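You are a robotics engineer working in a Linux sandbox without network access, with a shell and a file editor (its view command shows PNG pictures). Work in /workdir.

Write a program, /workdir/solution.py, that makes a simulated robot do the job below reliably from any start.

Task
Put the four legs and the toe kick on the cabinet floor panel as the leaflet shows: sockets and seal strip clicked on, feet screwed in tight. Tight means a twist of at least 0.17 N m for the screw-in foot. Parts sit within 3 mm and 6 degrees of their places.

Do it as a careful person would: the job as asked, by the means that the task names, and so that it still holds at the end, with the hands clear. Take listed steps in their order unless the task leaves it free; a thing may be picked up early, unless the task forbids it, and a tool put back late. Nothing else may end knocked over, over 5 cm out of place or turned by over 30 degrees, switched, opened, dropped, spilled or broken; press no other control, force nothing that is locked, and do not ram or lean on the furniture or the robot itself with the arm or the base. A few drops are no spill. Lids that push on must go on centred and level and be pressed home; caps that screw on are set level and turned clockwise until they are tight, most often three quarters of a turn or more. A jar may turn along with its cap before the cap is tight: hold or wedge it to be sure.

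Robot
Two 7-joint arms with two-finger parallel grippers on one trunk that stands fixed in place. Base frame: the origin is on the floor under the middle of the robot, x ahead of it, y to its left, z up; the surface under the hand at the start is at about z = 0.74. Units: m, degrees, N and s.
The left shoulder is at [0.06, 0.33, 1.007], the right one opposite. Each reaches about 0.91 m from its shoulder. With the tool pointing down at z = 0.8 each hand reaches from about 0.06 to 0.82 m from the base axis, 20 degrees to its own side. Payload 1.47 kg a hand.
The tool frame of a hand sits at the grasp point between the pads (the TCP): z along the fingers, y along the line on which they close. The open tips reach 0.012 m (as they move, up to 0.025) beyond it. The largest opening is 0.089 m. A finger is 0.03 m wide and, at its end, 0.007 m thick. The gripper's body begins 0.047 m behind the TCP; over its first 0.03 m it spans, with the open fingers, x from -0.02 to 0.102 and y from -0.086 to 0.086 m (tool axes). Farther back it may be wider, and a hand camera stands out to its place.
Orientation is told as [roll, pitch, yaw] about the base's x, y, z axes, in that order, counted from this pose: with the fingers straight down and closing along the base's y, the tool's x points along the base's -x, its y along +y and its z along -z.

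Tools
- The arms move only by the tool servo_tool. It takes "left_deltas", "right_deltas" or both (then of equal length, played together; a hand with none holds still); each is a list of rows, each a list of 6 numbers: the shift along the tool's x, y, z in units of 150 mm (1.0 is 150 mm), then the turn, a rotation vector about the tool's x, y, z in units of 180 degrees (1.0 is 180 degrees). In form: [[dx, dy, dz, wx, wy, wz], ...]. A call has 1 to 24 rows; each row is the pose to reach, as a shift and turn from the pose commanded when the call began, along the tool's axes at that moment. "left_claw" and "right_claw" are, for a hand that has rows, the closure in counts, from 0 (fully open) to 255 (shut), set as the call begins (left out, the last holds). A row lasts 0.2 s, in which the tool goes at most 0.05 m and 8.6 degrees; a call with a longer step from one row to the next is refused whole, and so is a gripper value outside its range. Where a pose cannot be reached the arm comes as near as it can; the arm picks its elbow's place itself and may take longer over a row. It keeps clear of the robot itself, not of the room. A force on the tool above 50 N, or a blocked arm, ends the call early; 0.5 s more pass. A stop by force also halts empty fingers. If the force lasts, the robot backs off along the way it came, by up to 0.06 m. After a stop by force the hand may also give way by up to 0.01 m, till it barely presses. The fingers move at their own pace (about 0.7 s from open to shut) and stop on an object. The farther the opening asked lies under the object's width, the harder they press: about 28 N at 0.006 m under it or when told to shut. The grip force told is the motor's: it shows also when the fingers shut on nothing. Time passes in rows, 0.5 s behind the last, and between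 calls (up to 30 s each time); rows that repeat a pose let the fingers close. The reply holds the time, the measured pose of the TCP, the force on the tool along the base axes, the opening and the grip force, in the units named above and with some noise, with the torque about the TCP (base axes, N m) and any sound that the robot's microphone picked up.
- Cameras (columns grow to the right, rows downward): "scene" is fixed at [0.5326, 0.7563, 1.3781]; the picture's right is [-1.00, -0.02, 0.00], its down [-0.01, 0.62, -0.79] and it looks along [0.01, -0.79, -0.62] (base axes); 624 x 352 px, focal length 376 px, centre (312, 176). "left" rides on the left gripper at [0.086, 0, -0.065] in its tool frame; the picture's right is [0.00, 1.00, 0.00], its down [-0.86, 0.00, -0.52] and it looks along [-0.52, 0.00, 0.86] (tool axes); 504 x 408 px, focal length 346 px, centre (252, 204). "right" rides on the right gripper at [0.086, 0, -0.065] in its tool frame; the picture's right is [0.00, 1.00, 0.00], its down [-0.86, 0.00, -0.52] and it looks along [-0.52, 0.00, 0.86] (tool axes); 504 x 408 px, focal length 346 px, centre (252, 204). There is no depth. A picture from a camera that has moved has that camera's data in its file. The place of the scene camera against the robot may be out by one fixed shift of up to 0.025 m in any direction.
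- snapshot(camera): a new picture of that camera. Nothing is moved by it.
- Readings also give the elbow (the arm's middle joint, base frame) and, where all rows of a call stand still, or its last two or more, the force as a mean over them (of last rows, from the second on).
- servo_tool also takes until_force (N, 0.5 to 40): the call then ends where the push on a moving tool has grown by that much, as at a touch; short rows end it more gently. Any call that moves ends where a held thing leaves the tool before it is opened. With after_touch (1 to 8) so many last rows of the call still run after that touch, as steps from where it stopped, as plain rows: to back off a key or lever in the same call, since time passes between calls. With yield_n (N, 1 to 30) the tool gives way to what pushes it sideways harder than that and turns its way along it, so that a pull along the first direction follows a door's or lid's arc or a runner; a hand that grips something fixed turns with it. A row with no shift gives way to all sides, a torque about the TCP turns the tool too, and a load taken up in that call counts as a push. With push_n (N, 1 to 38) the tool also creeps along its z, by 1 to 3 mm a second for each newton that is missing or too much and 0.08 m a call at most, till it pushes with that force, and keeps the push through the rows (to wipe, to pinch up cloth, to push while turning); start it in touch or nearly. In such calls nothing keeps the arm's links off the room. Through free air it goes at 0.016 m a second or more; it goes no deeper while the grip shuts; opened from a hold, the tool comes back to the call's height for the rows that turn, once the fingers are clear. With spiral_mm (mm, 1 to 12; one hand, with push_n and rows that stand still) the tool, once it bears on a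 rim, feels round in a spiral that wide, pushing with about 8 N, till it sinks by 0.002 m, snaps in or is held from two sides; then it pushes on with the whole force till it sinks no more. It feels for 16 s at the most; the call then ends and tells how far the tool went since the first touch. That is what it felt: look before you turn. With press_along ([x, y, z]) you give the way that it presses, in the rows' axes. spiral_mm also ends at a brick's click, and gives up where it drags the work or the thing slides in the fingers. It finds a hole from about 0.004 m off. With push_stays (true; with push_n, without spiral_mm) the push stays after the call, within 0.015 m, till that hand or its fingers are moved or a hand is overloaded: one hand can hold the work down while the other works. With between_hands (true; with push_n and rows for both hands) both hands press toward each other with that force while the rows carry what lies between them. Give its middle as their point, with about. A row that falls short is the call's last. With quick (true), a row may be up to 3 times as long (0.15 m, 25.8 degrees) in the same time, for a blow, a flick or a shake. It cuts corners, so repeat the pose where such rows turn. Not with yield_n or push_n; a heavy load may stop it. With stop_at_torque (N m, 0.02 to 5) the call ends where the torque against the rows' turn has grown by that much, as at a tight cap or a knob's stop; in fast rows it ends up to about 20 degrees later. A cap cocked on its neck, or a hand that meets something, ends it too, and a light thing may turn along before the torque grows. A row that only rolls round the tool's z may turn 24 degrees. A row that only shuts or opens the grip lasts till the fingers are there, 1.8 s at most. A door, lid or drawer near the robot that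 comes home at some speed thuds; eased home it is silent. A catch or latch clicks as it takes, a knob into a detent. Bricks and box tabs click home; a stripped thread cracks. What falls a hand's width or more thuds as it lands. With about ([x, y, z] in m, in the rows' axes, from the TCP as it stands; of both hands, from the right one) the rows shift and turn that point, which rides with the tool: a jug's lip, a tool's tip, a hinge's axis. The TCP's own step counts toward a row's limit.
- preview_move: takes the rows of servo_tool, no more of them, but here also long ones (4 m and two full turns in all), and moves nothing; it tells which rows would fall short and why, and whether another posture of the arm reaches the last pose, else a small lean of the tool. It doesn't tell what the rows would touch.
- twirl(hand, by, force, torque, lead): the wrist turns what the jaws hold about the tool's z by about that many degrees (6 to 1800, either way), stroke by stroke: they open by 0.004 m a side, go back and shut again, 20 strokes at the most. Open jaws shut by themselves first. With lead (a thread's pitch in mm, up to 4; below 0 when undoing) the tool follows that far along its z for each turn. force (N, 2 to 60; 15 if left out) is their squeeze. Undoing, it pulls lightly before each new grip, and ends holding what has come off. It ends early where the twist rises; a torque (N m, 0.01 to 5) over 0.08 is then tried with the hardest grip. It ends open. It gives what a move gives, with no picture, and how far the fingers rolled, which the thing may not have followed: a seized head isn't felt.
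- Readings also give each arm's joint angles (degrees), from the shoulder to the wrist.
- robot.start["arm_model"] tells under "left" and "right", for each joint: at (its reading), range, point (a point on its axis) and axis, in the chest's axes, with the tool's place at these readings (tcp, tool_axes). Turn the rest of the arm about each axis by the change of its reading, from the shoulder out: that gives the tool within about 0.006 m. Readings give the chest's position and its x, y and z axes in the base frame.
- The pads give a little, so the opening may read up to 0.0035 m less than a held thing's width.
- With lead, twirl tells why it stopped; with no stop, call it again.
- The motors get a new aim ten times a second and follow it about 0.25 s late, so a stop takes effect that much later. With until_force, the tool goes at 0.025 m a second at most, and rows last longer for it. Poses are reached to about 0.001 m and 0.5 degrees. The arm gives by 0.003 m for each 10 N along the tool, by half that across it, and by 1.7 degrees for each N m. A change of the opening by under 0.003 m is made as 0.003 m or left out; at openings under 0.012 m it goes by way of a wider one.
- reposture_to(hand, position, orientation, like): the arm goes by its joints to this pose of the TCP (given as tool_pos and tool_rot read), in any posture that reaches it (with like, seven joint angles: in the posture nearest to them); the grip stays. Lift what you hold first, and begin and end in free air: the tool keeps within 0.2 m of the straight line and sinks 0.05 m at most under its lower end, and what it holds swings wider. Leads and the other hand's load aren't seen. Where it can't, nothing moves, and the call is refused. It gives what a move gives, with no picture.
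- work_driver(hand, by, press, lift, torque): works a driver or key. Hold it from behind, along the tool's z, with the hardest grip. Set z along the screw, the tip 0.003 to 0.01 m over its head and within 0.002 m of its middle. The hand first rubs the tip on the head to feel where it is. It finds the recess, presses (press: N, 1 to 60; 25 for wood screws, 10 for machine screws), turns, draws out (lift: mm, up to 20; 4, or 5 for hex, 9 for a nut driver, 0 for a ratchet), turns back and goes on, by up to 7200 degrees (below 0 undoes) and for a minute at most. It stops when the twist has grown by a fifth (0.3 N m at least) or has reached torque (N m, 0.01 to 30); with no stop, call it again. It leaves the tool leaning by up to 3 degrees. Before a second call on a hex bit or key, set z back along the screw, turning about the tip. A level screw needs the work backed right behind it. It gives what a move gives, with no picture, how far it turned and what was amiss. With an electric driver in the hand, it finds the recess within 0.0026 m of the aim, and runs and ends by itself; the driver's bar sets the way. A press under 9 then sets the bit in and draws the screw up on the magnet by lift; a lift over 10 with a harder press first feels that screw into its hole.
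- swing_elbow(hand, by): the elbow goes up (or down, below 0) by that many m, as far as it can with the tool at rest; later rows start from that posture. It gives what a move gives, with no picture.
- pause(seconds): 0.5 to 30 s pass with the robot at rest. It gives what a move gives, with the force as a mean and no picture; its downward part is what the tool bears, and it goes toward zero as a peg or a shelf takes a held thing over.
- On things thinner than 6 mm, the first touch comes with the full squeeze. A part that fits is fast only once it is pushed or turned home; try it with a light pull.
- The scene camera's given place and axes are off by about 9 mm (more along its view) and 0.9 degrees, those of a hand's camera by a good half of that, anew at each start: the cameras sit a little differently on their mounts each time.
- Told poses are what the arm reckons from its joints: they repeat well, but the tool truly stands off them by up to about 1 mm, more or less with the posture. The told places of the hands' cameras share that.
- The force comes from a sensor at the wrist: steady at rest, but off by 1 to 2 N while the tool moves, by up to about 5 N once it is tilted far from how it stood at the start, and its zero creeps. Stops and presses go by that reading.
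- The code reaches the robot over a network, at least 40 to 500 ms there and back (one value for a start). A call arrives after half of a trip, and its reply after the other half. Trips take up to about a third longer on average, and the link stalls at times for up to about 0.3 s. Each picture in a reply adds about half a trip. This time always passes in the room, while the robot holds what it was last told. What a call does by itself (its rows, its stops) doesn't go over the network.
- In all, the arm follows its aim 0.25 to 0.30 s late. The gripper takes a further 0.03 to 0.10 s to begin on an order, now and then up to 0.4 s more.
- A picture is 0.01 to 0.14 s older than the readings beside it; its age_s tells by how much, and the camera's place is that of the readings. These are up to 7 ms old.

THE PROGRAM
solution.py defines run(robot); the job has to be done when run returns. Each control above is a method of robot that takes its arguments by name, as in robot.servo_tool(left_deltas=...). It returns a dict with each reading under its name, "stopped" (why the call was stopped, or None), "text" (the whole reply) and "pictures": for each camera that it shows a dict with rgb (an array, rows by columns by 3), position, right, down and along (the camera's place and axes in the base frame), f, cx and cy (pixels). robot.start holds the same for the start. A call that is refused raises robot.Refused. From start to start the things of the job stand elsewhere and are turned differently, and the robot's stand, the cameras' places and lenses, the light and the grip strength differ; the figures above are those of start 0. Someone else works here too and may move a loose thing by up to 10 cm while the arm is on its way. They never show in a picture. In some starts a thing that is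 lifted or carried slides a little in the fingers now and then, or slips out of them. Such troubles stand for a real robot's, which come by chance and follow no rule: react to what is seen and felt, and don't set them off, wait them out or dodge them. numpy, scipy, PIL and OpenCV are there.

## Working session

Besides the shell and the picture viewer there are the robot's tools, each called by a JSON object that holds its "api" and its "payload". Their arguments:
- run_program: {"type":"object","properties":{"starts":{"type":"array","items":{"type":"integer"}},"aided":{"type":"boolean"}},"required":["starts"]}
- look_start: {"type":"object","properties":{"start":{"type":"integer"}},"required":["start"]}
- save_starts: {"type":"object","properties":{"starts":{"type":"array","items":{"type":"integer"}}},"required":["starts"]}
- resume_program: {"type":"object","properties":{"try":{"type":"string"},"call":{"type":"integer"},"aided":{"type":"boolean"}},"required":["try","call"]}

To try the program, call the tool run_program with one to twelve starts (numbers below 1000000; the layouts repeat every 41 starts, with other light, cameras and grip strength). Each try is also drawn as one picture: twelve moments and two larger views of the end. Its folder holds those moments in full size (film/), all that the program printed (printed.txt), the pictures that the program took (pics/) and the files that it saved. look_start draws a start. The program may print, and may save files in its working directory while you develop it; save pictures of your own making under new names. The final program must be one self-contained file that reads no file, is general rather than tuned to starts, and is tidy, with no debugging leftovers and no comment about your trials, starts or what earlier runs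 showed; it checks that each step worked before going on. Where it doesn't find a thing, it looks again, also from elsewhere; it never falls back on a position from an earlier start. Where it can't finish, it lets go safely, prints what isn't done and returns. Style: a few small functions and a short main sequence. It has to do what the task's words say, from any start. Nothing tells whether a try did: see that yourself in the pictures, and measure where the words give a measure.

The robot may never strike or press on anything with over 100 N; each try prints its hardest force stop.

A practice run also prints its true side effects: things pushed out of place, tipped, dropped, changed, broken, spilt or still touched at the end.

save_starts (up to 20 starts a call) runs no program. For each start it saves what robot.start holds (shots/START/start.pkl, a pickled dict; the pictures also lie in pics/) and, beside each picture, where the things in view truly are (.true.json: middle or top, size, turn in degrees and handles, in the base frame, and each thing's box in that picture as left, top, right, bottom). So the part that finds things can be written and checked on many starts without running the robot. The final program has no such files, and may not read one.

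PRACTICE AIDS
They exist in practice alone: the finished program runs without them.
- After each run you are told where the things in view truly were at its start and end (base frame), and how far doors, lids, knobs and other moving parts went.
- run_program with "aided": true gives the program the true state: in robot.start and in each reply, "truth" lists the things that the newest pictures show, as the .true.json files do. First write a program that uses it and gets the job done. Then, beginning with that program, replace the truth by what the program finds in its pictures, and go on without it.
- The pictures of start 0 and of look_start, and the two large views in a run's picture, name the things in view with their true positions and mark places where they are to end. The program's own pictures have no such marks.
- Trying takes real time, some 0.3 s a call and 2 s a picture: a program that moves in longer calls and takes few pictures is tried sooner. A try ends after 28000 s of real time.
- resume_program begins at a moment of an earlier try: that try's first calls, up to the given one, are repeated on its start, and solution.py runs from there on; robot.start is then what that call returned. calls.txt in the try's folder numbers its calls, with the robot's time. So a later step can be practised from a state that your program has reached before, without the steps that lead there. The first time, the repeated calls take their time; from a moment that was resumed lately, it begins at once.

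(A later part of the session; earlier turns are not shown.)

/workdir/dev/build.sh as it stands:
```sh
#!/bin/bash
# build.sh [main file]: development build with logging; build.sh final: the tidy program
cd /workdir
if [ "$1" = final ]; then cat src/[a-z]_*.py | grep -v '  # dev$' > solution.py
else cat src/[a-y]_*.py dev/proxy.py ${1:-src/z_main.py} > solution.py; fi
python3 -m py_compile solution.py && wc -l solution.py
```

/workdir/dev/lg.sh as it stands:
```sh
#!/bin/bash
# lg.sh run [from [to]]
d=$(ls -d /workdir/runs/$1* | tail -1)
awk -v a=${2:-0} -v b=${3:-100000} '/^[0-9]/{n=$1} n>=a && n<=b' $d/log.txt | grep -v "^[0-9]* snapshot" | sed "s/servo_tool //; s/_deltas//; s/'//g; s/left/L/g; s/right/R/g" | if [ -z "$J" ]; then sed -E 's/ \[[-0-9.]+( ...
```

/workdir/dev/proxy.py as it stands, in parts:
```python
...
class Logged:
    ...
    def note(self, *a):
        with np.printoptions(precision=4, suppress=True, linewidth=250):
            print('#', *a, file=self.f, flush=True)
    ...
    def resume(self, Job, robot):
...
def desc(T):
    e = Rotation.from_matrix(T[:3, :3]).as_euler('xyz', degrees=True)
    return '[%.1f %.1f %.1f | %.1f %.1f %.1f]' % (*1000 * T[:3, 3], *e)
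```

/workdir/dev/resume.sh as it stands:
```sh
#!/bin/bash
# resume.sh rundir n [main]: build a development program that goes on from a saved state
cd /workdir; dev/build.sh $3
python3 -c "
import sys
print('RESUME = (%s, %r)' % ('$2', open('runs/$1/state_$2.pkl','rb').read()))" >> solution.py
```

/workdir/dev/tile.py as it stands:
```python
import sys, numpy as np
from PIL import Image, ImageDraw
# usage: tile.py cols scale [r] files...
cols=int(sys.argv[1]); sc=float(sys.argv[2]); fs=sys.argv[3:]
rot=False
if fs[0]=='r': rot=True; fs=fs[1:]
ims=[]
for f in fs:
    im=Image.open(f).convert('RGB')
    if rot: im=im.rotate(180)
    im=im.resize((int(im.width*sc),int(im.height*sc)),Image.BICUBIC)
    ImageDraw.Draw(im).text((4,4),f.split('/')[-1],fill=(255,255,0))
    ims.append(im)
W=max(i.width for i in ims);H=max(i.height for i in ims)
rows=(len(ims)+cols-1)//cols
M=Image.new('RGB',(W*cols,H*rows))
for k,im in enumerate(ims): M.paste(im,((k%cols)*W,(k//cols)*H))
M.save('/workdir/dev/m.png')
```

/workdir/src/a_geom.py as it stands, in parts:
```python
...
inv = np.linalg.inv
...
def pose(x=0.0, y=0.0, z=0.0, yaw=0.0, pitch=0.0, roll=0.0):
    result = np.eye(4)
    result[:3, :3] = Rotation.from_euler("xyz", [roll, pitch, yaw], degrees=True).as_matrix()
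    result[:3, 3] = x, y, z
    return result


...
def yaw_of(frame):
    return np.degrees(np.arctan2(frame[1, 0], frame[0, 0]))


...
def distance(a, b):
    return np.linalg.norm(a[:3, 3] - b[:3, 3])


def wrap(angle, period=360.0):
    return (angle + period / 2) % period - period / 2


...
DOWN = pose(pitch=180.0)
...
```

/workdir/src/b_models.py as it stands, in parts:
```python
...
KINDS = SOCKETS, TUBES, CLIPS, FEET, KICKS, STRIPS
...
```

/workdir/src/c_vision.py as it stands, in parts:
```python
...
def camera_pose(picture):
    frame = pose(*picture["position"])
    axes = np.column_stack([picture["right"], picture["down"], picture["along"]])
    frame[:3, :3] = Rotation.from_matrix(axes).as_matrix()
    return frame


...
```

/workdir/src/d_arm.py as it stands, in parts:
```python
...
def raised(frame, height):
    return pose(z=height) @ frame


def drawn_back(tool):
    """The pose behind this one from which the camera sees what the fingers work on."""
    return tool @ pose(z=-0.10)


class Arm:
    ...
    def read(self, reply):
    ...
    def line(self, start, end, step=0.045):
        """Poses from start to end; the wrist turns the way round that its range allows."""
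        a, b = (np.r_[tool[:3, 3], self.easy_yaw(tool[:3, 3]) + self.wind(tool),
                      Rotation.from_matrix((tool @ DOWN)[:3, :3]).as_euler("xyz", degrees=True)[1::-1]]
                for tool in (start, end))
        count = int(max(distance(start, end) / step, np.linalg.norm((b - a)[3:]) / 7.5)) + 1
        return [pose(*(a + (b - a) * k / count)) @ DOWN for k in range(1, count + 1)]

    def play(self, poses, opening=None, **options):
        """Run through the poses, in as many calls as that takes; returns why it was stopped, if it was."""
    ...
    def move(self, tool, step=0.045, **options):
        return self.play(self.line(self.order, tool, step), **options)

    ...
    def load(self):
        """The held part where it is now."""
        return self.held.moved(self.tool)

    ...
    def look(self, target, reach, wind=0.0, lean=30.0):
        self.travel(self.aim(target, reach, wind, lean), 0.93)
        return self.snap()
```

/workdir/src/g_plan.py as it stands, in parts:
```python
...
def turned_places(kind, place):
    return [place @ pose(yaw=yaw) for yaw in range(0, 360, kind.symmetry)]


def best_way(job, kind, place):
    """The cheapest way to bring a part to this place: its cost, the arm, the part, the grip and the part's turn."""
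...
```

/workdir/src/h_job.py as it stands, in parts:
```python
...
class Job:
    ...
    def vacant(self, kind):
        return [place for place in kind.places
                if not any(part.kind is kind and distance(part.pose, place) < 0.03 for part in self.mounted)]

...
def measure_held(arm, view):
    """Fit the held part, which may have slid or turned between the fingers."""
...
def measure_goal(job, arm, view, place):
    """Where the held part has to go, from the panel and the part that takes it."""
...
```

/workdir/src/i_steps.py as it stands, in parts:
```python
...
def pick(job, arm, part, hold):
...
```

```bash
cd /workdir; cat > dev/exp_main.py <<'EOF'
def run(robot):
    robot = Logged(robot)
    job = LOG.resume(Job, robot)
    kind = next(k for k in KINDS if job.vacant(k))
    _, arm, part, hold, place = max((best_way(job, kind, place) for place in job.vacant(kind)), key=lambda way: way[0])
    pick(job, arm, part, hold)
    view = job.look(arm, drawn_back(job.panel @ place @ hold))
    measure_held(arm, view)
    place = min(turned_places(kind, place), key=lambda turned: abs(wrap(yaw_of(job.panel @ turned) - yaw_of(arm.load().pose))))
    goal = measure_goal(job, arm, view, place)
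    out = []
    def probe(x, y, yaw, force=3):
        tool = goal @ pose(x, y, 0, yaw) @ inv(arm.held.pose)
        arm.move(raised(tool, kind.entry + 0.002), step=0.004 if distance(arm.order, tool) < 0.03 else 0.04)
        arm.move(raised(tool, kind.entry + 0.002))
        arm.play(arm.line(arm.order, raised(tool, kind.entry - 0.009), 0.0015), until_force=force)
        off = inv(goal) @ arm.load().pose
        LOG.note('probe', round(1000 * x, 1), round(1000 * y, 1), yaw, desc(off), arm.force, arm.torque)
        out.append([*off[:3, 3], yaw_of(off)])
        arm.move(raised(arm.order, kind.entry + 0.002 - off[2, 3]), step=0.004)
    for y in np.arange(-0.002, 0.0021, 0.001):
        for x in np.arange(-0.002, 0.0021, 0.001):
            probe(x, y, 0)
    grid = np.array(out); best = grid[grid[:, 2] < grid[:, 2].min() + 0.0007].mean(0)
    for yaw in (0, 0.5, -0.5, 1, -1, 1.5, -1.5, 2, -2, 3, -3, 4, -4, 5, -5, 7, -7):
        probe(best[0], best[1], yaw)
    view = job.look(arm, drawn_back(job.panel @ place @ hold))
    measure_held(arm, view); measure_goal(job, arm, view, place)
EOF
dev/resume.sh 015_start0 158 dev/exp_main.py; python3 dev/tile.py 4 1 runs/016_start20/fit_00*; ls runs/016_start20/ runs/016_start20/pics
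```

```text
1098 solution.py
runs/016_start20/:
calls.txt
film
film.png
fit_0050_001_loose.jpg
fit_0058_002_held.jpg
fit_0058_003_panel.jpg
log.txt
pics
printed.txt
solution.py

runs/016_start20/pics:
060_right.json
060_right.png
065_left.json
065_left.png
075_left.json
075_left.png
```

{"api": "resume_program", "payload": {"try": "015_start0", "call": 158}}

```text
start 0: the program ran to its end; ended at 594 s after 179 calls; force stops 0; side effects: lg leg1 is still touched; picture: runs/017_start0/film.png
truly, at the start (base frame, m): cabinet floor panel middle [0.589, -0.009, 0.749], turned -92.0 degrees; leg tube middle [0.458, -0.227, 0.782], turned -90.0 degrees; leg tube middle [0.536, -0.227, 0.782], turned -90.0 degrees; leg tube middle [0.614, -0.227, 0.782], turned -90.0 degrees; leg tube middle [0.692, -0.227, 0.782], turned -90.0 degrees; toe kick clip middle [0.663, 0.303, 0.768], turned -94.0 degrees; toe kick clip middle [0.657, 0.214, 0.768], turned -94.0 degrees; toe kick middle [0.58, 0.387, 0.796], turned 176.0 degrees; leg socket middle [0.463, 0.318, 0.766], turned -94.0 degrees; screw-in foot middle [0.458, -0.307, 0.768], turned -90.0 degrees; leg socket middle [0.456, 0.228, 0.766], turned -94.0 degrees; screw-in foot middle [0.536, -0.307, 0.768], turned -90.0 degrees; leg socket middle [0.554, 0.311, 0.766], turned -94.0 degrees; screw-in foot middle [0.614, -0.307, 0.768], turned -90.0 degrees; leg socket middle [0.548, 0.221, 0.766], turned -94.0 degrees; screw-in foot middle [0.692, -0.307, 0.768], turned -90.0 degrees
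truly, at the end (base frame, m): cabinet floor panel middle [0.592, -0.01, 0.749], turned -91.0 degrees; leg tube middle [0.685, 0.087, 0.901], turned -5.0 degrees; leg tube middle [0.536, -0.227, 0.782], turned -90.0 degrees; leg tube middle [0.614, -0.227, 0.782], turned -90.0 degrees; leg tube middle [0.692, -0.227, 0.782], turned -90.0 degrees; toe kick clip middle [0.663, 0.303, 0.768], turned -94.0 degrees; toe kick clip middle [0.657, 0.214, 0.768], turned -94.0 degrees; toe kick middle [0.58, 0.387, 0.796], turned 176.0 degrees; leg socket middle [0.534, -0.113, 0.765], turned -91.0 degrees; screw-in foot middle [0.458, -0.307, 0.768], turned -90.0 degrees; leg socket middle [0.689, -0.117, 0.764], turned 89.0 degrees; screw-in foot middle [0.536, -0.307, 0.768], turned -90.0 degrees; leg socket middle [0.54, 0.097, 0.765], turned 89.0 degrees; screw-in foot middle [0.614, -0.307, 0.768], turned -90.0 degrees; leg socket middle [0.695, 0.093, 0.765], turned -91.0 degrees; screw-in foot middle [0.692, -0.307, 0.768], turned -90.0 degrees
```

View /workdir/dev/m.png

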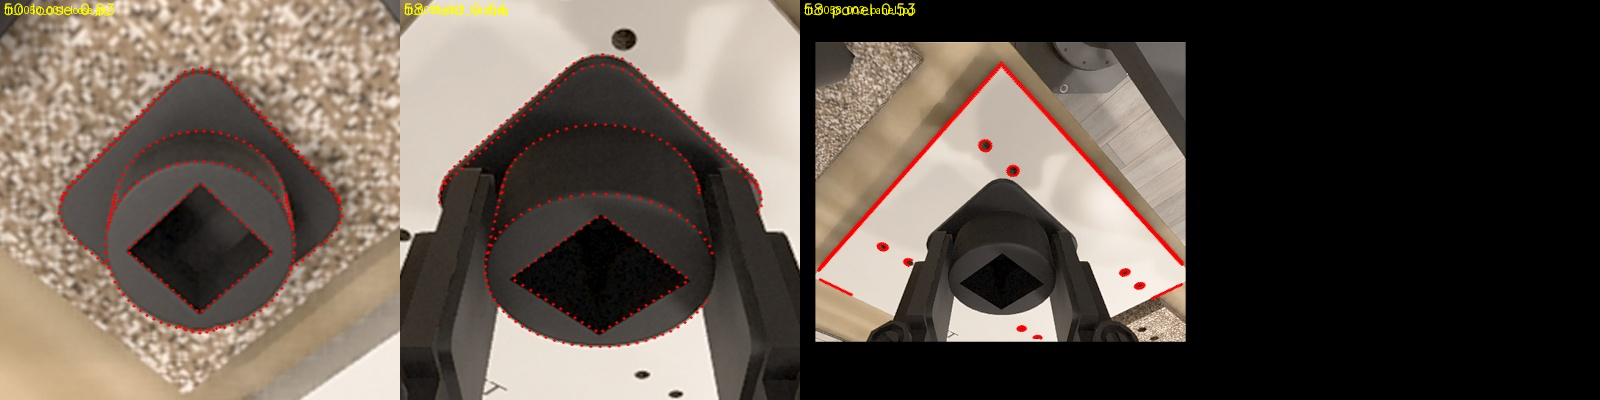

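```bash
cd /workdir; dev/lg.sh 017 | grep "^#"; python3 dev/tile.py 4 1 runs/017_start0/fit_0*
```

```text
# loose tube [-1.9 -0.9 0.1 | -0.0 -0.0 -0.0] 0.64
# held tube in tool [1.7 0.3 -3.6 | 6.3 -3.7 -60.3] moved [0.3 0.1 -0.3 | -0.1 -0.1 -0.2] 0.73
# panel [591.8 -8.9 760.0 | -0.0 -0.0 -91.6] 0.87
# mate [0.2 -0.0 -0.1 | -0.0 0.0 -0.0] 0.87
# probe -2.0 -2.0 0 [-2.4 -2.3 17.4 | -0.0 0.1 -0.0] [0.5 0.2 0.5] [-0.01  0.05 -0.01]
# probe -1.0 -2.0 0 [-0.3 -1.1 14.8 | 0.0 0.0 -0.0] [ 1.3 -0.4  0.1] [-0.04  0.06  0.01]
# probe 0.0 -2.0 0 [-0.1 -1.0 14.7 | 0.0 0.0 -0.0] [ 0.8 -0.1  0.6] [0.03 0.07 0.01]
# probe 1.0 -2.0 0 [1.1 -2.0 15.7 | 0.2 -0.2 0.1] [1.2 0.2 0. ] [0.01 0.03 0.  ]
# probe 2.0 -2.0 0 [0.5 -1.6 15.1 | 0.2 -0.2 0.1] [1.1 0.5 0.2] [0.06 0.01 0.02]
# probe -2.0 -1.0 0 [-0.5 -0.4 15.2 | -0.1 -0.2 -0.1] [ 0.7 -1.7  0.5] [-0.15  0.09  0.  ]
# probe -1.0 -1.0 0 [-0.1 -0.5 14.9 | -0.1 -0.1 -0.1] [ 0.3 -0.7  0.5] [0.02 0.05 0.02]
# probe 0.0 -1.0 0 [0.2 -0.6 14.9 | -0.2 0.0 -0.1] [0.2 0.  0.5] [0.02 0.09 0.01]
# probe 1.0 -1.0 0 [0.4 -0.8 14.7 | -0.1 0.2 0.4] [0.1 0.5 0.4] [0.05 0.04 0.02]
# probe 2.0 -1.0 0 [1.2 -0.7 15.5 | 0.0 0.3 -0.1] [ 0.5  0.6 -0.1] [0.07 0.05 0.02]
# probe -2.0 0.0 0 [-1.1 0.2 16.0 | 0.1 -0.1 0.1] [ 0.6 -1.6  0.3] [-0.08  0.06  0.02]
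# probe -1.0 0.0 0 [-0.4 -0.1 15.3 | 0.0 0.0 0.1] [ 0.1 -0.4 -0.1] [0.03 0.05 0.02]
# probe 0.0 0.0 0 [0.4 -0.2 15.4 | -0.0 0.1 0.1] [-0.5 -0.1  0.2] [0.03 0.05 0.02]
# probe 1.0 0.0 0 [1.0 0.4 15.9 | 0.0 -0.2 -0.2] [0.5 0.2 0.1] [-0.01  0.1   0.02]
# probe 2.0 0.0 0 [1.4 0.6 15.8 | -0.0 -0.1 0.3] [0.4 0.2 0.4] [0.07 0.1  0.02]
# probe -2.0 1.0 0 [-1.4 1.0 16.3 | 0.0 0.3 -0.2] [ 0.1 -0.4 -0.2] [-0.02  0.06  0.02]
# probe -1.0 1.0 0 [-0.9 0.1 15.5 | -0.0 -0.1 0.3] [ 0.  -0.2  0.2] [0.07 0.12 0.02]
# probe 0.0 1.0 0 [0.2 1.3 16.7 | 0.1 0.3 -0.2] [ 0.3 -0.1  0.3] [0.01 0.   0.  ]
# probe 1.0 1.0 0 [0.9 1.0 16.2 | -0.1 -0.1 0.2] [ 0.5 -0.2  0. ] [0.04 0.14 0.02]
# probe 2.0 1.0 0 [1.7 1.3 16.4 | -0.1 -0.1 -0.3] [ 0.1 -0.3  0.1] [0.08 0.03 0.03]
# probe -2.0 2.0 0 [-1.6 2.5 17.0 | -0.1 -0.1 0.2] [ 0.5 -0.4  0.3] [0.08 0.09 0.02]
# probe -1.0 2.0 0 [-0.9 2.6 16.9 | -0.0 0.1 -0.1] [0.5 0.  0.2] [-0.01  0.02  0.02]
# probe 0.0 2.0 0 [-0.1 0.9 16.7 | -0.1 -0.3 -0.1] [-0.2 -0.4 -0.2] [0.07 0.1  0.03]
# probe 1.0 2.0 0 [1.2 2.7 17.2 | -0.1 0.2 0.4] [0.6 0.  0.1] [0.   0.09 0.02]
# probe 2.0 2.0 0 [2.4 2.2 17.0 | 0.0 -0.3 -0.2] [ 1.  -0.4  0.4] [0.06 0.09 0.02]
# probe -0.1 -0.7 0 [0.3 -0.7 14.7 | -0.1 0.1 -0.1] [ 0.3 -0.4 -0.2] [-0.02  0.12  0.01]
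# probe -0.1 -0.7 0.5 [0.3 -0.7 14.6 | -0.0 0.1 0.7] [ 0.8 -0.2  0.1] [-0.01  0.07  0.03]
# probe -0.1 -0.7 -0.5 [0.1 -0.9 14.7 | 0.2 0.1 -0.5] [ 0.1 -0.2  0. ] [-0.01  0.04  0.02]
# probe -0.1 -0.7 1 [0.0 -0.2 14.9 | -0.3 0.1 0.9] [-0.1 -0.4  0.1] [0.   0.03 0.03]
# probe -0.1 -0.7 -1 [0.1 -1.0 14.8 | 0.1 -0.1 -0.8] [ 0.2  0.1 -0.1] [-0.02  0.05  0.03]
# probe -0.1 -0.7 1.5 [-0.1 -0.7 14.5 | -0.1 -0.2 1.6] [ 0.4 -0.3 -0.1] [0.03 0.07 0.02]
# probe -0.1 -0.7 -1.5 [-0.1 -0.6 15.3 | -0.1 -0.1 -1.5] [-0.3 -0.1 -0.5] [0.02 0.07 0.01]
# probe -0.1 -0.7 2 [0.8 -0.8 14.5 | -0.0 0.3 1.8] [0.3 0.  0.2] [0.   0.   0.01]
# probe -0.1 -0.7 -2 [0.2 -0.6 15.1 | -0.2 0.1 -2.1] [ 0.1 -0.5  0.2] [0.06 0.05 0.02]
# probe -0.1 -0.7 3 [0.4 -0.8 9.6 | -0.2 0.0 2.9] [ 0.2 -0.3 -0.2] [0.   0.03 0.01]
# probe -0.1 -0.7 -3 [0.4 -1.2 15.2 | 0.2 0.1 -2.6] [ 0.4 -0.6  0.2] [0.05 0.04 0.03]
# probe -0.1 -0.7 4 [0.1 -0.9 13.5 | 0.1 0.1 3.9] [ 0.2 -0.3 -0.6] [-0.01  0.03  0.01]
# probe -0.1 -0.7 -4 [-0.0 -0.7 15.6 | -0.1 -0.1 -4.2] [ 0.  -1.  -0.5] [0.05 0.05 0.03]
# probe -0.1 -0.7 5 [-0.1 -0.7 13.9 | -0.2 -0.2 4.8] [ 0.3 -0.6 -0.6] [0.   0.07 0.01]
# probe -0.1 -0.7 -5 [0.4 -0.9 15.7 | 0.2 -0.0 -4.9] [-0.2 -0.7 -0.2] [0.13 0.05 0.03]
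# probe -0.1 -0.7 7 [0.2 -0.4 14.8 | -0.1 -0.2 7.3] [ 0.2 -0.2  0.2] [0.09 0.08 0.01]
# probe -0.1 -0.7 -7 [-0.1 -0.9 16.0 | -0.2 -0.1 -7.1] [-0.1 -0.4  0.1] [0.03 0.04 0.02]
# held tube in tool [1.6 0.4 -5.1 | 5.9 -3.5 -60.1] moved [0.2 -0.2 1.4 | 0.5 0.2 -0.1] 0.72
# panel [591.8 -8.9 759.9 | -0.0 -0.0 -91.6] 0.87
# mate [0.2 -0.0 -0.1 | -0.0 0.0 -0.0] 0.86
```

View /workdir/dev/m.png

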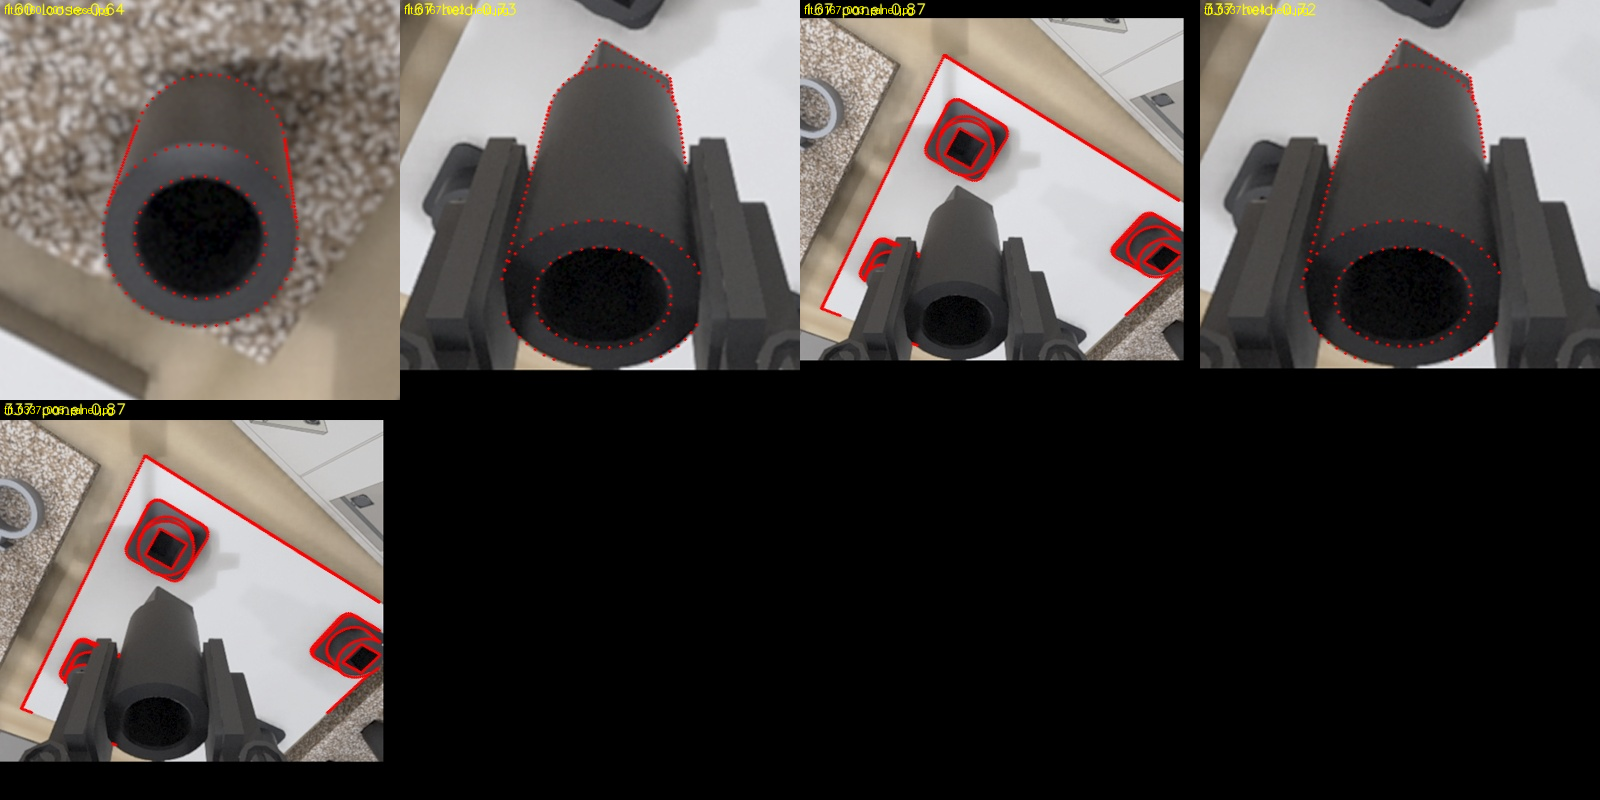

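```bash
cd /workdir; grep -h calibrate runs/015_*/log.txt runs/011_*/log.txt | cut -c1-200; ls runs/015_start20/pics | head -50 | tr '\n' ' '; cat runs/015_start20/pics/005_left.json 2>/dev/null; cat dev/u.py
```

```text
# calibrate left [8, 8, 7, 8, 8, 8] [  0.0049  -0.0012   0.0038   0.0031  -0.001    0.002    0.5891  -0.008    0.7595 -91.9236] 0.3874226411558161
# calibrate right [8, 8, 6, 8, 8, 8] [ -0.001    0.0016   0.0057   0.0024   0.0001   0.0025   0.5883  -0.0088   0.7582 -91.7545] 0.11957356724439593
# calibrate left [8, 8, 6, 8, 8, 8] [ -0.0023  -0.002    0.0029  -0.0004  -0.0072  -0.0003   0.6369  -0.0021   0.7591 -89.9968] 0.09718323350364852
# calibrate right [8, 8, 4, 8, 8, 8] [  0.0011   0.0004   0.0108  -0.002    0.0078   0.0008   0.6365  -0.0014   0.7576 -90.0622] 0.14662942819871583
# calibrate left [8, 8, 7, 8, 8, 8] [-0.0001 -0.0012  0.0029 -0.0106 -0.0027 -0.0096  0.3886  0.0064  0.7595 90.4983] 0.33093749673082706
# calibrate right [8, 8, 7, 8, 8, 8] [-0.0001 -0.0001 -0.0033  0.0073 -0.0007 -0.0043  0.3888  0.0058  0.7589 89.7677] 0.1191013115268284
# calibrate left [8, 8, 8, 8, 8, 8] [  0.0001  -0.0044   0.0086  -0.0032  -0.0034  -0.009    0.422   -0.004    0.7577 -91.847 ] 0.2776787050585822
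# calibrate right [7, 8, 6, 8, 8, 8] [  0.0007  -0.0022   0.0077  -0.0017   0.0106  -0.0043   0.4208  -0.0042   0.7584 -92.0572] 0.2607008505059201
# calibrate left [8, 8, 6, 8, 8, 8] [  0.0021  -0.0009   0.0035   0.0051  -0.0037   0.0045   0.6198  -0.0002   0.7583 -90.2108] 0.16427562938915605
# calibrate right [8, 8, 6, 8, 8, 8] [  0.0002  -0.0046   0.0051  -0.0014   0.0039   0.0053   0.6215  -0.0016   0.7582 -90.5941] 0.2160963255678723
# calibrate left [8, 8, 5, 8, 8, 8] [  0.0027   0.0081   0.0059   0.0025   0.0026   0.0059   0.5836   0.039    0.7589 -90.9508] 0.1101109681822285
# calibrate right [8, 8, 7, 8, 8, 8] [ -0.0009  -0.0016   0.004    0.0032  -0.0014  -0.005    0.5844   0.0385   0.758  -90.7417] 1.2736030517875716
# calibrate left [8, 8, 6, 8, 8, 8] [ -0.0024  -0.0018   0.0031  -0.0001  -0.0069  -0.0016   0.6369  -0.0021   0.7589 -89.919 ] 0.13624700308890705
# calibrate right [8, 8, 4, 8, 8, 8] [  0.0009   0.0002   0.0107  -0.003    0.0077   0.0012   0.6364  -0.0013   0.7578 -90.0855] 0.1631407373430025
# calibrate left [8, 8, 6, 8, 8, 8] [ -0.0033   0.0015  -0.0061  -0.0089   0.0074  -0.0062   0.6127   0.1167   0.759  -96.6195] 0.11458858837880728
# calibrate right [8, 8, 6, 8, 8, 8] [ -0.0006  -0.0013   0.003    0.0019  -0.0051  -0.0033   0.6124   0.1164   0.7568 -96.9299] 0.15443351010322087
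# calibrate left [8, 8, 7, 8, 8, 8] [-0.0031 -0.0057  0.0036 -0.0006 -0.0057  0.0098  0.5621  0.1116  0.758  -0.1207] 0.12995466388917054
# calibrate right [8, 8, 4, 8, 8, 8] [-0.0015 -0.0009  0.008   0.0064  0.0003 -0.0045  0.5596  0.1114  0.7579 -0.0828] 0.13778034577678322
# calibrate left [8, 8, 7, 8, 8, 8] [ 0.0003 -0.0009  0.003  -0.0095 -0.0036 -0.0049  0.3886  0.0064  0.7593 90.233 ] 0.38782201485170453
# calibrate right [8, 8, 7, 8, 8, 8] [-0.0003 -0.0005 -0.0035  0.0058 -0.0002 -0.0036  0.3887  0.0057  0.7589 89.7301] 0.0855050159966062
# calibrate left [8, 8, 6, 8, 8, 8] [  0.0009   0.0008  -0.0034  -0.0031  -0.0078   0.0067   0.6051   0.0971   0.759  178.0536] 0.2314280601352869
# calibrate right [8, 8, 4, 8, 8, 8] [  0.001   -0.0004  -0.0004  -0.0007  -0.0062  -0.0087   0.6045   0.0958   0.7581 177.9662] 0.11327764419664645
# calibrate left [8, 8, 7, 8, 8, 8] [  0.003    0.0037   0.0013  -0.0011   0.0031   0.0031   0.5813  -0.1146   0.7588 -87.8068] 0.14503029699545844
# calibrate right [8, 8, 2, 6, 6, 6] [ -0.0022  -0.0011  -0.0148   0.0034  -0.0003   0.0003   0.5822  -0.1154   0.7591 -87.8014] 0.15661640056742246
# calibrate left [8, 8, 5, 8, 8, 8] [ -0.0038   0.0013  -0.0001  -0.012    0.0031   0.0109   0.6131   0.1205   0.759  -87.5186] 0.1418391823196762
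# calibrate right [8, 8, 6, 8, 8, 8] [  0.001   -0.0024   0.0043  -0.0094  -0.0008   0.0077   0.6144   0.121    0.758  -87.5085] 0.1637268740227411
# calibrate left [8, 8, 7, 8, 8, 8] [  0.0002  -0.0042   0.0084  -0.0035  -0.0039  -0.0023   0.4219  -0.0038   0.7583 -92.2516] 0.22637446627685096
# calibrate right [8, 8, 7, 8, 8, 8] [  0.0001  -0.0027   0.0087  -0.0022   0.012    0.0032   0.4209  -0.0039   0.7572 -92.4867] 0.16474111333008754
# calibrate left [8, 8, 6, 8, 8, 8] [  0.0019  -0.0018   0.0044   0.0031  -0.0032   0.005    0.62    -0.0004   0.7576 -90.2401] 0.1737046328172691
# calibrate right [8, 8, 6, 8, 8, 8] [ -0.0008  -0.005    0.0049  -0.0027   0.0067   0.0039   0.6215  -0.0018   0.7583 -90.5214] 0.17271820792833711
# calibrate left [8, 8, 5, 8, 8, 8] [  0.0026   0.0085   0.0057   0.0037   0.0029   0.0012   0.5835   0.0389   0.7592 -90.6746] 0.1259551967528335
# calibrate right [8, 8, 7, 8, 8, 8] [ -0.0016  -0.002    0.0037   0.002    0.0005  -0.0078   0.5843   0.0384   0.7583 -90.5548] 1.4388960917447222
000_left.json 000_left.png 000_right.json 000_right.png 000_scene.json 000_scene.png 005_left.json 005_left.png 008_left.json 008_left.png 012_left.json 012_left.png 014_left.json 014_left.png 017_left.json 017_left.png 019_left.json 019_left.png 022_left.json 022_left.png 024_left.json 024_left.png 027_left.json 027_left.png 029_left.json 029_left.png 032_left.json 032_left.png 039_right.json 039_right.png 041_right.json 041_right.png 044_right.json 044_right.png 046_right.json 046_right.png 049_right.json 049_right.png 051_right.json 051_right.png 054_right.json 054_right.png 056_right.json 056_right.png 059_right.json 059_right.png 064_left.json 064_left.png 075_left.json 075_left.png {"position": [0.5469, 0.0182, 1.2007], "right": [-0.2266, -0.974, 0.0089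], "down": [-0.9736, 0.2267, 0.0264], "along": [-0.0277, -0.0027, -0.9996], "f": 345.9, "cx": 252.0, "cy": 204.0, "age_s": 0.038}import json, numpy as np, cv2
from PIL import Image
def load(f):
    f=f.replace('.png','').replace('.json','')
    d=json.load(open(f+'.json'))
    d={k:(np.array(v) if isinstance(v,list) else v) for k,v in d.items()}
    d['rgb']=np.array(Image.open(f+'.png').convert('RGB'))
    return d
def ray(c,u,v):
    d=c['along']+c['right']*(u-c['cx'])/c['f']+c['down']*(v-c['cy'])/c['f']
    return d/np.linalg.norm(d)
def proj(c,P):
    d=np.asarray(P,float)-c['position']; z=d@c['along']
    return np.stack([c['cx']+c['f']*(d@c['right'])/z, c['cy']+c['f']*(d@c['down'])/z],-1)
def onz(c,u,v,z):
    d=ray(c,u,v); return c['position']+d*(z-c['position'][2])/d[2]
def tri(obs):
    A=np.zeros((3,3));b=np.zeros(3)
    for c,u,v in obs:
        d=ray(c,u,v);M=np.eye(3)-np.outer(d,d);A+=M;b+=M@c['position']
    P=np.linalg.solve(A,b)
    return P,max(np.linalg.norm(proj(c,P)-[u,v]) for c,u,v in obs)
```

```bash
cd /workdir; cat > dev/t8.py <<'EOF'
exec(open('/workdir/dev/v.py').read())
import re
run=sys.argv[1]
lines=[l for l in open(f'/workdir/runs/{run}/log.txt') if l[0].isdigit()]
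pics=sorted(glob.glob(f'/workdir/runs/{run}/pics/*_[lr]*.json'))[2:]
k=0
for i,l in enumerate(lines):
    if ' snapshot' in l:
        prev=lines[i-1]
        m=re.search(r'\| (\[[^ ]*\]) (\[[^ ]*\])',prev)
        p,r=json.loads(m.group(1)),json.loads(m.group(2))
        tool=pose(*p,*r[::-1])@DOWN
        pic=u.load(pics[k]);k+=1
        d=inv(tool)@camera_pose(pic)
        print(l.split()[0],pics[k-1].split('/')[-1],pic['age_s'],desc(d), prev.split(' t=')[0][-20:])
        if k>24: break
EOF
python3 dev/t8.py 015_start20
```

```text
4 005_left.json 0.038 [0.0863 -0.0005 -0.0655 | -31.2 0.1 90.00] law=0,left_deltas=15
6 008_left.json 0.046 [0.0864 -0.0005 -0.0651 | -31.2 0.0 90.00] claw=0,left_deltas=5
9 012_left.json 0.043 [0.0866 0.0001 -0.0656 | -31.2 -0.0 89.98] _tool left_deltas=14
11 014_left.json 0.028 [0.0869 -0.0003 -0.0652 | -31.2 -0.0 89.96] _tool left_deltas=11
13 017_left.json 0.045 [0.0866 -0.0003 -0.0652 | -31.1 0.1 89.97] _tool left_deltas=11
15 019_left.json 0.046 [0.0864 -0.0002 -0.0653 | -31.1 0.0 89.93] o_tool left_deltas=8
17 022_left.json 0.053 [0.0862 -0.0000 -0.0658 | -31.1 0.0 90.01] _tool left_deltas=11
19 024_left.json 0.028 [0.0860 0.0003 -0.0653 | -31.1 -0.1 89.93] _tool left_deltas=11
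21 027_left.json 0.051 [0.0863 -0.0001 -0.0654 | -31.2 0.1 90.04] law=0,left_deltas=17
23 029_left.json 0.028 [0.0866 -0.0002 -0.0650 | -31.2 0.1 90.07] law=0,left_deltas=12
25 032_left.json 0.036 [0.0868 0.0003 -0.0653 | -31.2 -0.0 90.09] law=0,left_deltas=12
30 039_right.json 0.053 [0.0866 -0.0007 -0.0655 | -31.2 0.1 89.97] tool right_deltas=13
32 041_right.json 0.048 [0.0870 0.0001 -0.0646 | -31.2 -0.0 89.97] tool right_deltas=11
34 044_right.json 0.031 [0.0870 0.0005 -0.0649 | -31.2 0.0 89.97] tool right_deltas=11
36 046_right.json 0.039 [0.0865 0.0006 -0.0651 | -31.2 -0.0 90.02] _tool right_deltas=8
38 049_right.json 0.047 [0.0859 0.0005 -0.0657 | -31.2 -0.0 90.04] tool right_deltas=11
40 051_right.json 0.034 [0.0858 -0.0002 -0.0652 | -31.1 -0.0 90.04] tool right_deltas=11
42 054_right.json 0.041 [0.0866 0.0005 -0.0650 | -31.3 -0.0 90.00] aw=0,right_deltas=17
44 056_right.json 0.028 [0.0869 0.0002 -0.0648 | -31.2 0.1 89.96] aw=0,right_deltas=12
46 059_right.json 0.039 [0.0869 -0.0005 -0.0651 | -31.1 0.1 89.95] aw=0,right_deltas=12
50 064_left.json 0.05 [0.0865 -0.0001 -0.0654 | -31.2 -0.1 89.95] law=0,left_deltas=10
58 075_left.json 0.056 [0.0854 0.0010 -0.0646 | -31.1 0.0 89.97] o_tool left_deltas=5
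70 089_left.json 0.05 [0.0856 0.0008 -0.0642 | -31.1 0.1 90.01] o_tool left_deltas=5
82 104_left.json 0.038 [0.0860 0.0005 -0.0648 | -31.1 0.1 89.97] o_tool left_deltas=5
94 118_left.json 0.056 [0.0856 0.0002 -0.0648 | -31.0 0.0 89.98] o_tool left_deltas=5
```

```bash
cd /workdir; grep snapshot runs/015_start20/log.txt | head -3; head -8 runs/015_start20/calls.txt | cut -c1-200; dev/lg.sh 015_start1 94 112; dev/lg.sh 015_start1 655 700
```

```text
4 snapshot camera=left
6 snapshot camera=left
9 snapshot camera=left
1 3.4 s reposture_to
2 6.7 s reposture_to
3 10.4 s servo_tool
4 10.4 s snapshot
5 12.2 s servo_tool
6 12.3 s snapshot
7 16.2 s servo_tool
8 19.6 s servo_tool
# held-wide 0.55 0.67 [0.2 -0.1 0.2 | 0.0 -0.1 0.1]
# held socket in tool [-1.1 -0.1 6.8 | 0.0 -0.7 -179.9] moved [-0.9 0.1 0.2 | -0.0 -0.7 0.0] 0.67
# panel [639.3 -2.2 759.2 | 0.0 0.0 -90.0] 0.94
95 L=2 t=225.9 | [0.5837,-0.1081,0.8126] [-0.1,-0.6,90.3] [0.1,0.4,-0.4] [-0.06,0.01,0.0] 0.0423
96 L=3 t=227.6 | [0.5839,-0.1088,0.8035] [0.0,-0.7,90.0] [-0.3,0.6,0.0] [-0.07,-0.05,0.01] 0.0423
# off [0.4 -0.3 13.5 | -0.0 -0.0 -0.1]
97 until_force=10.0,L=10 t=230.3 | [0.5836,-0.1075,0.7959] [0.2,-0.8,90.1] [-0.6,1.7,-3.4] [0.03,0.03,0.03] 0.0423 >> row 9: TOUCH; cmd=line
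# off [-0.9 -0.7 5.9 | -0.2 0.1 -0.0]
# off [-0.9 -0.7 5.9 | -0.2 0.1 -0.0]
98 until_force=20.0,L=13 t=233.6 | [0.5862,-0.1098,0.8003] [-0.2,-0.4,90.0] [-0.5,0.0,0.0] [0.0,-0.07,-0.02] 0.0423 >> row 12: TOUCH; cmd=line
99 until_force=29.0,L=19 t=237.6 | [0.5888,-0.1117,0.7999] [-0.5,-0.4,90.1] [-0.7,1.0,3.1] [-0.03,0.01,-0.02] 0.0423 >> row 15: TOUCH; cmd=line
100 until_force=38.0,L=22 t=241.8 | [0.5892,-0.1123,0.7972] [-0.8,0.0,90.1] [-0.1,0.8,2.3] [-0.08,0.06,-0.01] 0.0423 >> stops so far: 1, the hardest at 50 N / row 17: the force on the tool passed its limit at 50 N (the readings are from after the stop); cmd=meas
101 L=3 t=243.6 | [0.5898,-0.1126,0.8128] [-0.9,0.2,90.1] [-0.2,0.4,0.1] [-0.06,-0.05,0.0] 0.0423 >> stops so far: 1, the hardest at 50 N
102 L=5 t=245.7 | [0.5845,-0.1096,0.8899] [0.0,-0.7,90.1] [0.2,0.1,-0.2] [-0.01,0.03,0.0] 0.0423 >> stops so far: 1, the hardest at 50 N
# held-wide 0.52 0.56 [-0.2 0.0 -0.1 | -0.0 0.1 -0.0]
# held socket in tool [-1.7 0.0 4.7 | 0.1 -0.5 179.9] moved [-0.6 -0.1 2.1 | -0.0 0.2 0.2] 0.52
# panel [639.5 -2.5 759.1 | 0.0 -0.0 -90.0] 0.93
104 L=2 t=250.0 | [0.5848,-0.1092,0.8096] [0.1,-0.4,90.2] [0.0,0.4,-0.1] [-0.06,-0.02,-0.01] 0.0423 >> stops so far: 1, the hardest at 50 N
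105 L=3 t=251.6 | [0.5853,-0.1096,0.8013] [0.1,-0.4,90.2] [0.1,0.1,-0.1] [0.0,0.01,0.01] 0.0423 >> stops so far: 1, the hardest at 50 N
# off [0.4 0.7 13.5 | -0.2 -0.1 0.3]
106 until_force=10.0,L=10 t=254.3 | [0.5853,-0.1096,0.7973] [-0.1,0.0,89.6] [-0.1,0.3,1.2] [-0.03,-0.03,-0.01] 0.0423 >> stops so far: 1, the hardest at 50 N / row 8: TOUCH; cmd=line
# off [0.4 0.8 9.5 | 0.0 -0.5 -0.3]
# off [0.4 0.8 9.5 | 0.0 -0.5 -0.3]
107 L=19 t=259.1 | [0.5857,-0.11,0.7971] [-0.6,0.0,89.6] [-0.7,0.0,7.8] [0.01,-0.02,0.0] 0.0423 >> stops so far: 1, the hardest at 50 N
108 L=1 t=260.3 | [0.5859,-0.1101,0.7972] [-0.3,-0.4,89.6] [-0.9,0.9,2.6] [-0.07,-0.02,-0.02] 0.0423 >> stops so far: 1, the hardest at 50 N
# off [0.9 1.4 9.4 | 0.2 -0.1 -0.3]
# off [0.9 1.4 9.4 | 0.2 -0.1 -0.3]
109 L=19 t=265.1 | [0.5842,-0.1082,0.7926] [-0.2,-0.5,90.0] [0.6,0.3,3.6] [-0.01,0.01,0.07] 0.0423 >> stops so far: 1, the hardest at 50 N
110 L=1 t=266.4 | [0.5844,-0.1084,0.7925] [0.0,-0.7,89.9] [-0.9,1.4,3.7] [0.06,0.05,0.09] 0.0423 >> stops so far: 1, the hardest at 50 N
# off [-0.9 -0.1 4.7 | -0.1 0.2 -0.0]
# off [-0.9 -0.1 4.7 | -0.1 0.2 -0.0]
111 until_force=20.0,L=12 t=269.6 | [0.5838,-0.1079,0.7863] [-0.4,0.0,89.9] [2.1,-1.3,1.3] [0.08,0.35,0.05] 0.0423 >> heard: snap / stops so far: 2, the hardest at 50 N / row 12: the force on the tool passed its limit at 50 N (the readings are from after the stop); cmd=meas
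# off [-1.3 -0.7 -1.5 | 0.3 -0.5 -0.0]
112 L_claw=77,L=1 t=271.2 | [0.5837,-0.1078,0.7862] [-0.5,0.0,90.0] [0.2,0.3,0.4] [-0.03,0.01,0.0] 0.0624 >> stops so far: 2, the hardest at 50 N
655 until_force=4.0,L=7 t=1485.9 | [0.5405,0.0336,0.8631] [-0.1,-0.5,-90.3] [-0.2,-0.3,-2.2] [0.15,-0.06,-0.02] 0.0129 >> stops so far: 2, the hardest at 50 N
656 L=1 t=1487.2 | [0.5405,0.0338,0.8629] [-0.2,-0.4,-90.3] [-0.4,0.2,-2.5] [0.08,-0.08,-0.01] 0.0129 >> stops so far: 2, the hardest at 50 N
# off [-0.7 -0.9 14.3 | 0.0 0.1 0.1]
# off [-0.7 -0.9 14.3 | 0.0 0.1 0.1]
657 until_force=20.0,L=17 t=1491.3 | [0.5402,0.0336,0.851] [-0.2,-0.6,-90.4] [-0.6,0.7,-1.6] [-0.1,-0.06,-0.07] 0.0129 >> stops so far: 2, the hardest at 50 N / row 16: TOUCH; cmd=line
# off [-0.5 -1.2 2.5 | 0.0 -0.1 -0.0]
658 until_force=29.0,L=15 t=1494.9 | [0.5402,0.0338,0.851] [-0.1,-1.0,-90.4] [-0.5,1.1,-0.4] [-0.22,-0.06,-0.05] 0.0129 >> stops so far: 2, the hardest at 50 N / row 13: TOUCH; cmd=line
# off [-0.8 -1.2 2.7 | 0.1 -0.5 -0.0]
659 until_force=38.0,L=19 t=1499.7 | [0.5398,0.0336,0.8393] [1.3,-1.6,-90.6] [0.3,-1.5,29.1] [-0.05,-0.02,-0.05] 0.0129 >> stops so far: 2, the hardest at 50 N
660 L=1 t=1500.9 | [0.5399,0.0337,0.8392] [1.0,-1.6,-90.6] [-1.2,0.2,1.1] [-0.2,0.05,-0.09] 0.0129 >> stops so far: 2, the hardest at 50 N
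# off [-0.8 -1.8 -8.7 | 1.2 -1.1 -0.2]
# off [-0.8 -1.8 -8.7 | 1.2 -1.1 -0.2]
661 L_claw=168,L=1 t=1502.4 | [0.54,0.0336,0.8381] [1.0,-1.6,-90.6] [-0.5,0.1,0.6] [0.01,-0.09,-0.01] 0.0303 >> stops so far: 2, the hardest at 50 N
662 L=4 t=1504.2 | [0.5398,0.0333,0.877] [1.0,-1.6,-90.6] [-0.3,0.2,0.3] [0.0,-0.07,-0.02] 0.0303 >> stops so far: 2, the hardest at 50 N
663 L_claw=0,L=3 t=1505.9 | [0.5383,0.0366,0.9389] [1.1,-1.7,-90.6] [-0.2,0.3,0.3] [-0.03,-0.04,-0.02] 0.0888 >> stops so far: 2, the hardest at 50 N
# panel [638.5 -2.5 759.0 | 0.0 -0.0 -90.5] 0.62
# check toe kick [-0.4 -0.3 0.2 | 0.0 0.1 -0.3] 0.76
# STATE 664
# ===== seal strip R cost 1.0 [619.5 -384.7 781.2 | 0.0 -0.0 -3.3] -> [0.0 -97.7 100.0 | 0.0 0.0 180.0] lean 0
665 L=15 t=1511.0 | [0.2985,0.4782,1.0361] [0.3,0.0,-179.7] [-0.1,0.3,0.6] [-0.02,-0.04,-0.02] 0.0888 >> stops so far: 2, the hardest at 50 N
666 reposture_to hand=L,position=[0.3, 0.478, 1.037],orientation=[0.0, 0.0, 180.0],like=[0.0, -30.0, 0.0, 130.0, 0.0, 70.0, 0.0] t=1512.8 | [0.3004,0.4781,1.0364] [0.0,-0.2,-179.9] [-0.1,0.2,0.7] [-0.02,-0.03,-0.01] 0.0888 >> stops so far: 2, the hardest at 50 N
667 R_claw=0,R=11 t=1516.2 | [0.6199,-0.3834,0.8944] [0.1,0.0,176.8] [0.8,0.3,0.6] [-0.06,0.13,0.05] 0.0888 >> stops so far: 2, the hardest at 50 N
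# loose seal strip [0.7 -0.3 -0.3 | 0.0 -0.0 0.1] 0.73
669 R_claw=151,R=2 t=1519.0 | [0.62,-0.3853,0.8162] [0.1,-0.2,176.8] [0.7,0.2,0.7] [-0.05,0.11,0.05] 0.036 >> stops so far: 2, the hardest at 50 N
670 until_force=6,R=5 t=1521.0 | [0.6202,-0.3843,0.7946] [-0.1,0.2,176.7] [0.4,0.6,0.8] [-0.1,0.07,0.05] 0.036 >> stops so far: 2, the hardest at 50 N
671 R=1 t=1522.3 | [0.6201,-0.3845,0.7951] [-0.1,0.2,176.8] [0.6,0.3,0.6] [-0.07,0.1,0.05] 0.036 >> stops so far: 2, the hardest at 50 N
672 R_claw=254,R=1 t=1524.0 | [0.6204,-0.3855,0.795] [-0.1,0.2,176.7] [0.6,0.3,0.6] [-0.07,0.07,0.05] 0.0177 >> stops so far: 2, the hardest at 50 N
673 R=4 t=1525.8 | [0.6205,-0.3853,0.8209] [-0.1,0.2,176.8] [0.5,0.3,0.3] [-0.05,0.08,0.05] 0.0177 >> stops so far: 2, the hardest at 50 N
674 R=17 t=1527.9 | [0.6146,-0.3537,0.9211] [0.1,-0.1,-175.8] [0.6,0.4,0.4] [-0.06,0.11,0.04] 0.0 >> stops so far: 2, the hardest at 50 N / row 5: the held thing L the tool; cmd=meas
675 L=1 t=1529.1 | [0.3006,0.4777,1.0664] [0.0,0.0,-179.9] [-0.3,0.3,0.0] [-0.04,-0.07,-0.01] 0.0888 >> stops so far: 2, the hardest at 50 N
676 R=1 t=1530.3 | [0.614,-0.3535,0.951] [0.1,-0.2,-175.9] [0.4,0.3,0.6] [-0.07,0.07,0.05] 0.0 >> stops so far: 2, the hardest at 50 N
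677 R=11 t=1533.5 | [0.2995,-0.4791,1.0365] [0.0,0.0,-179.9] [0.6,0.3,0.4] [-0.05,0.09,0.04] 0.0 >> stops so far: 2, the hardest at 50 N
```

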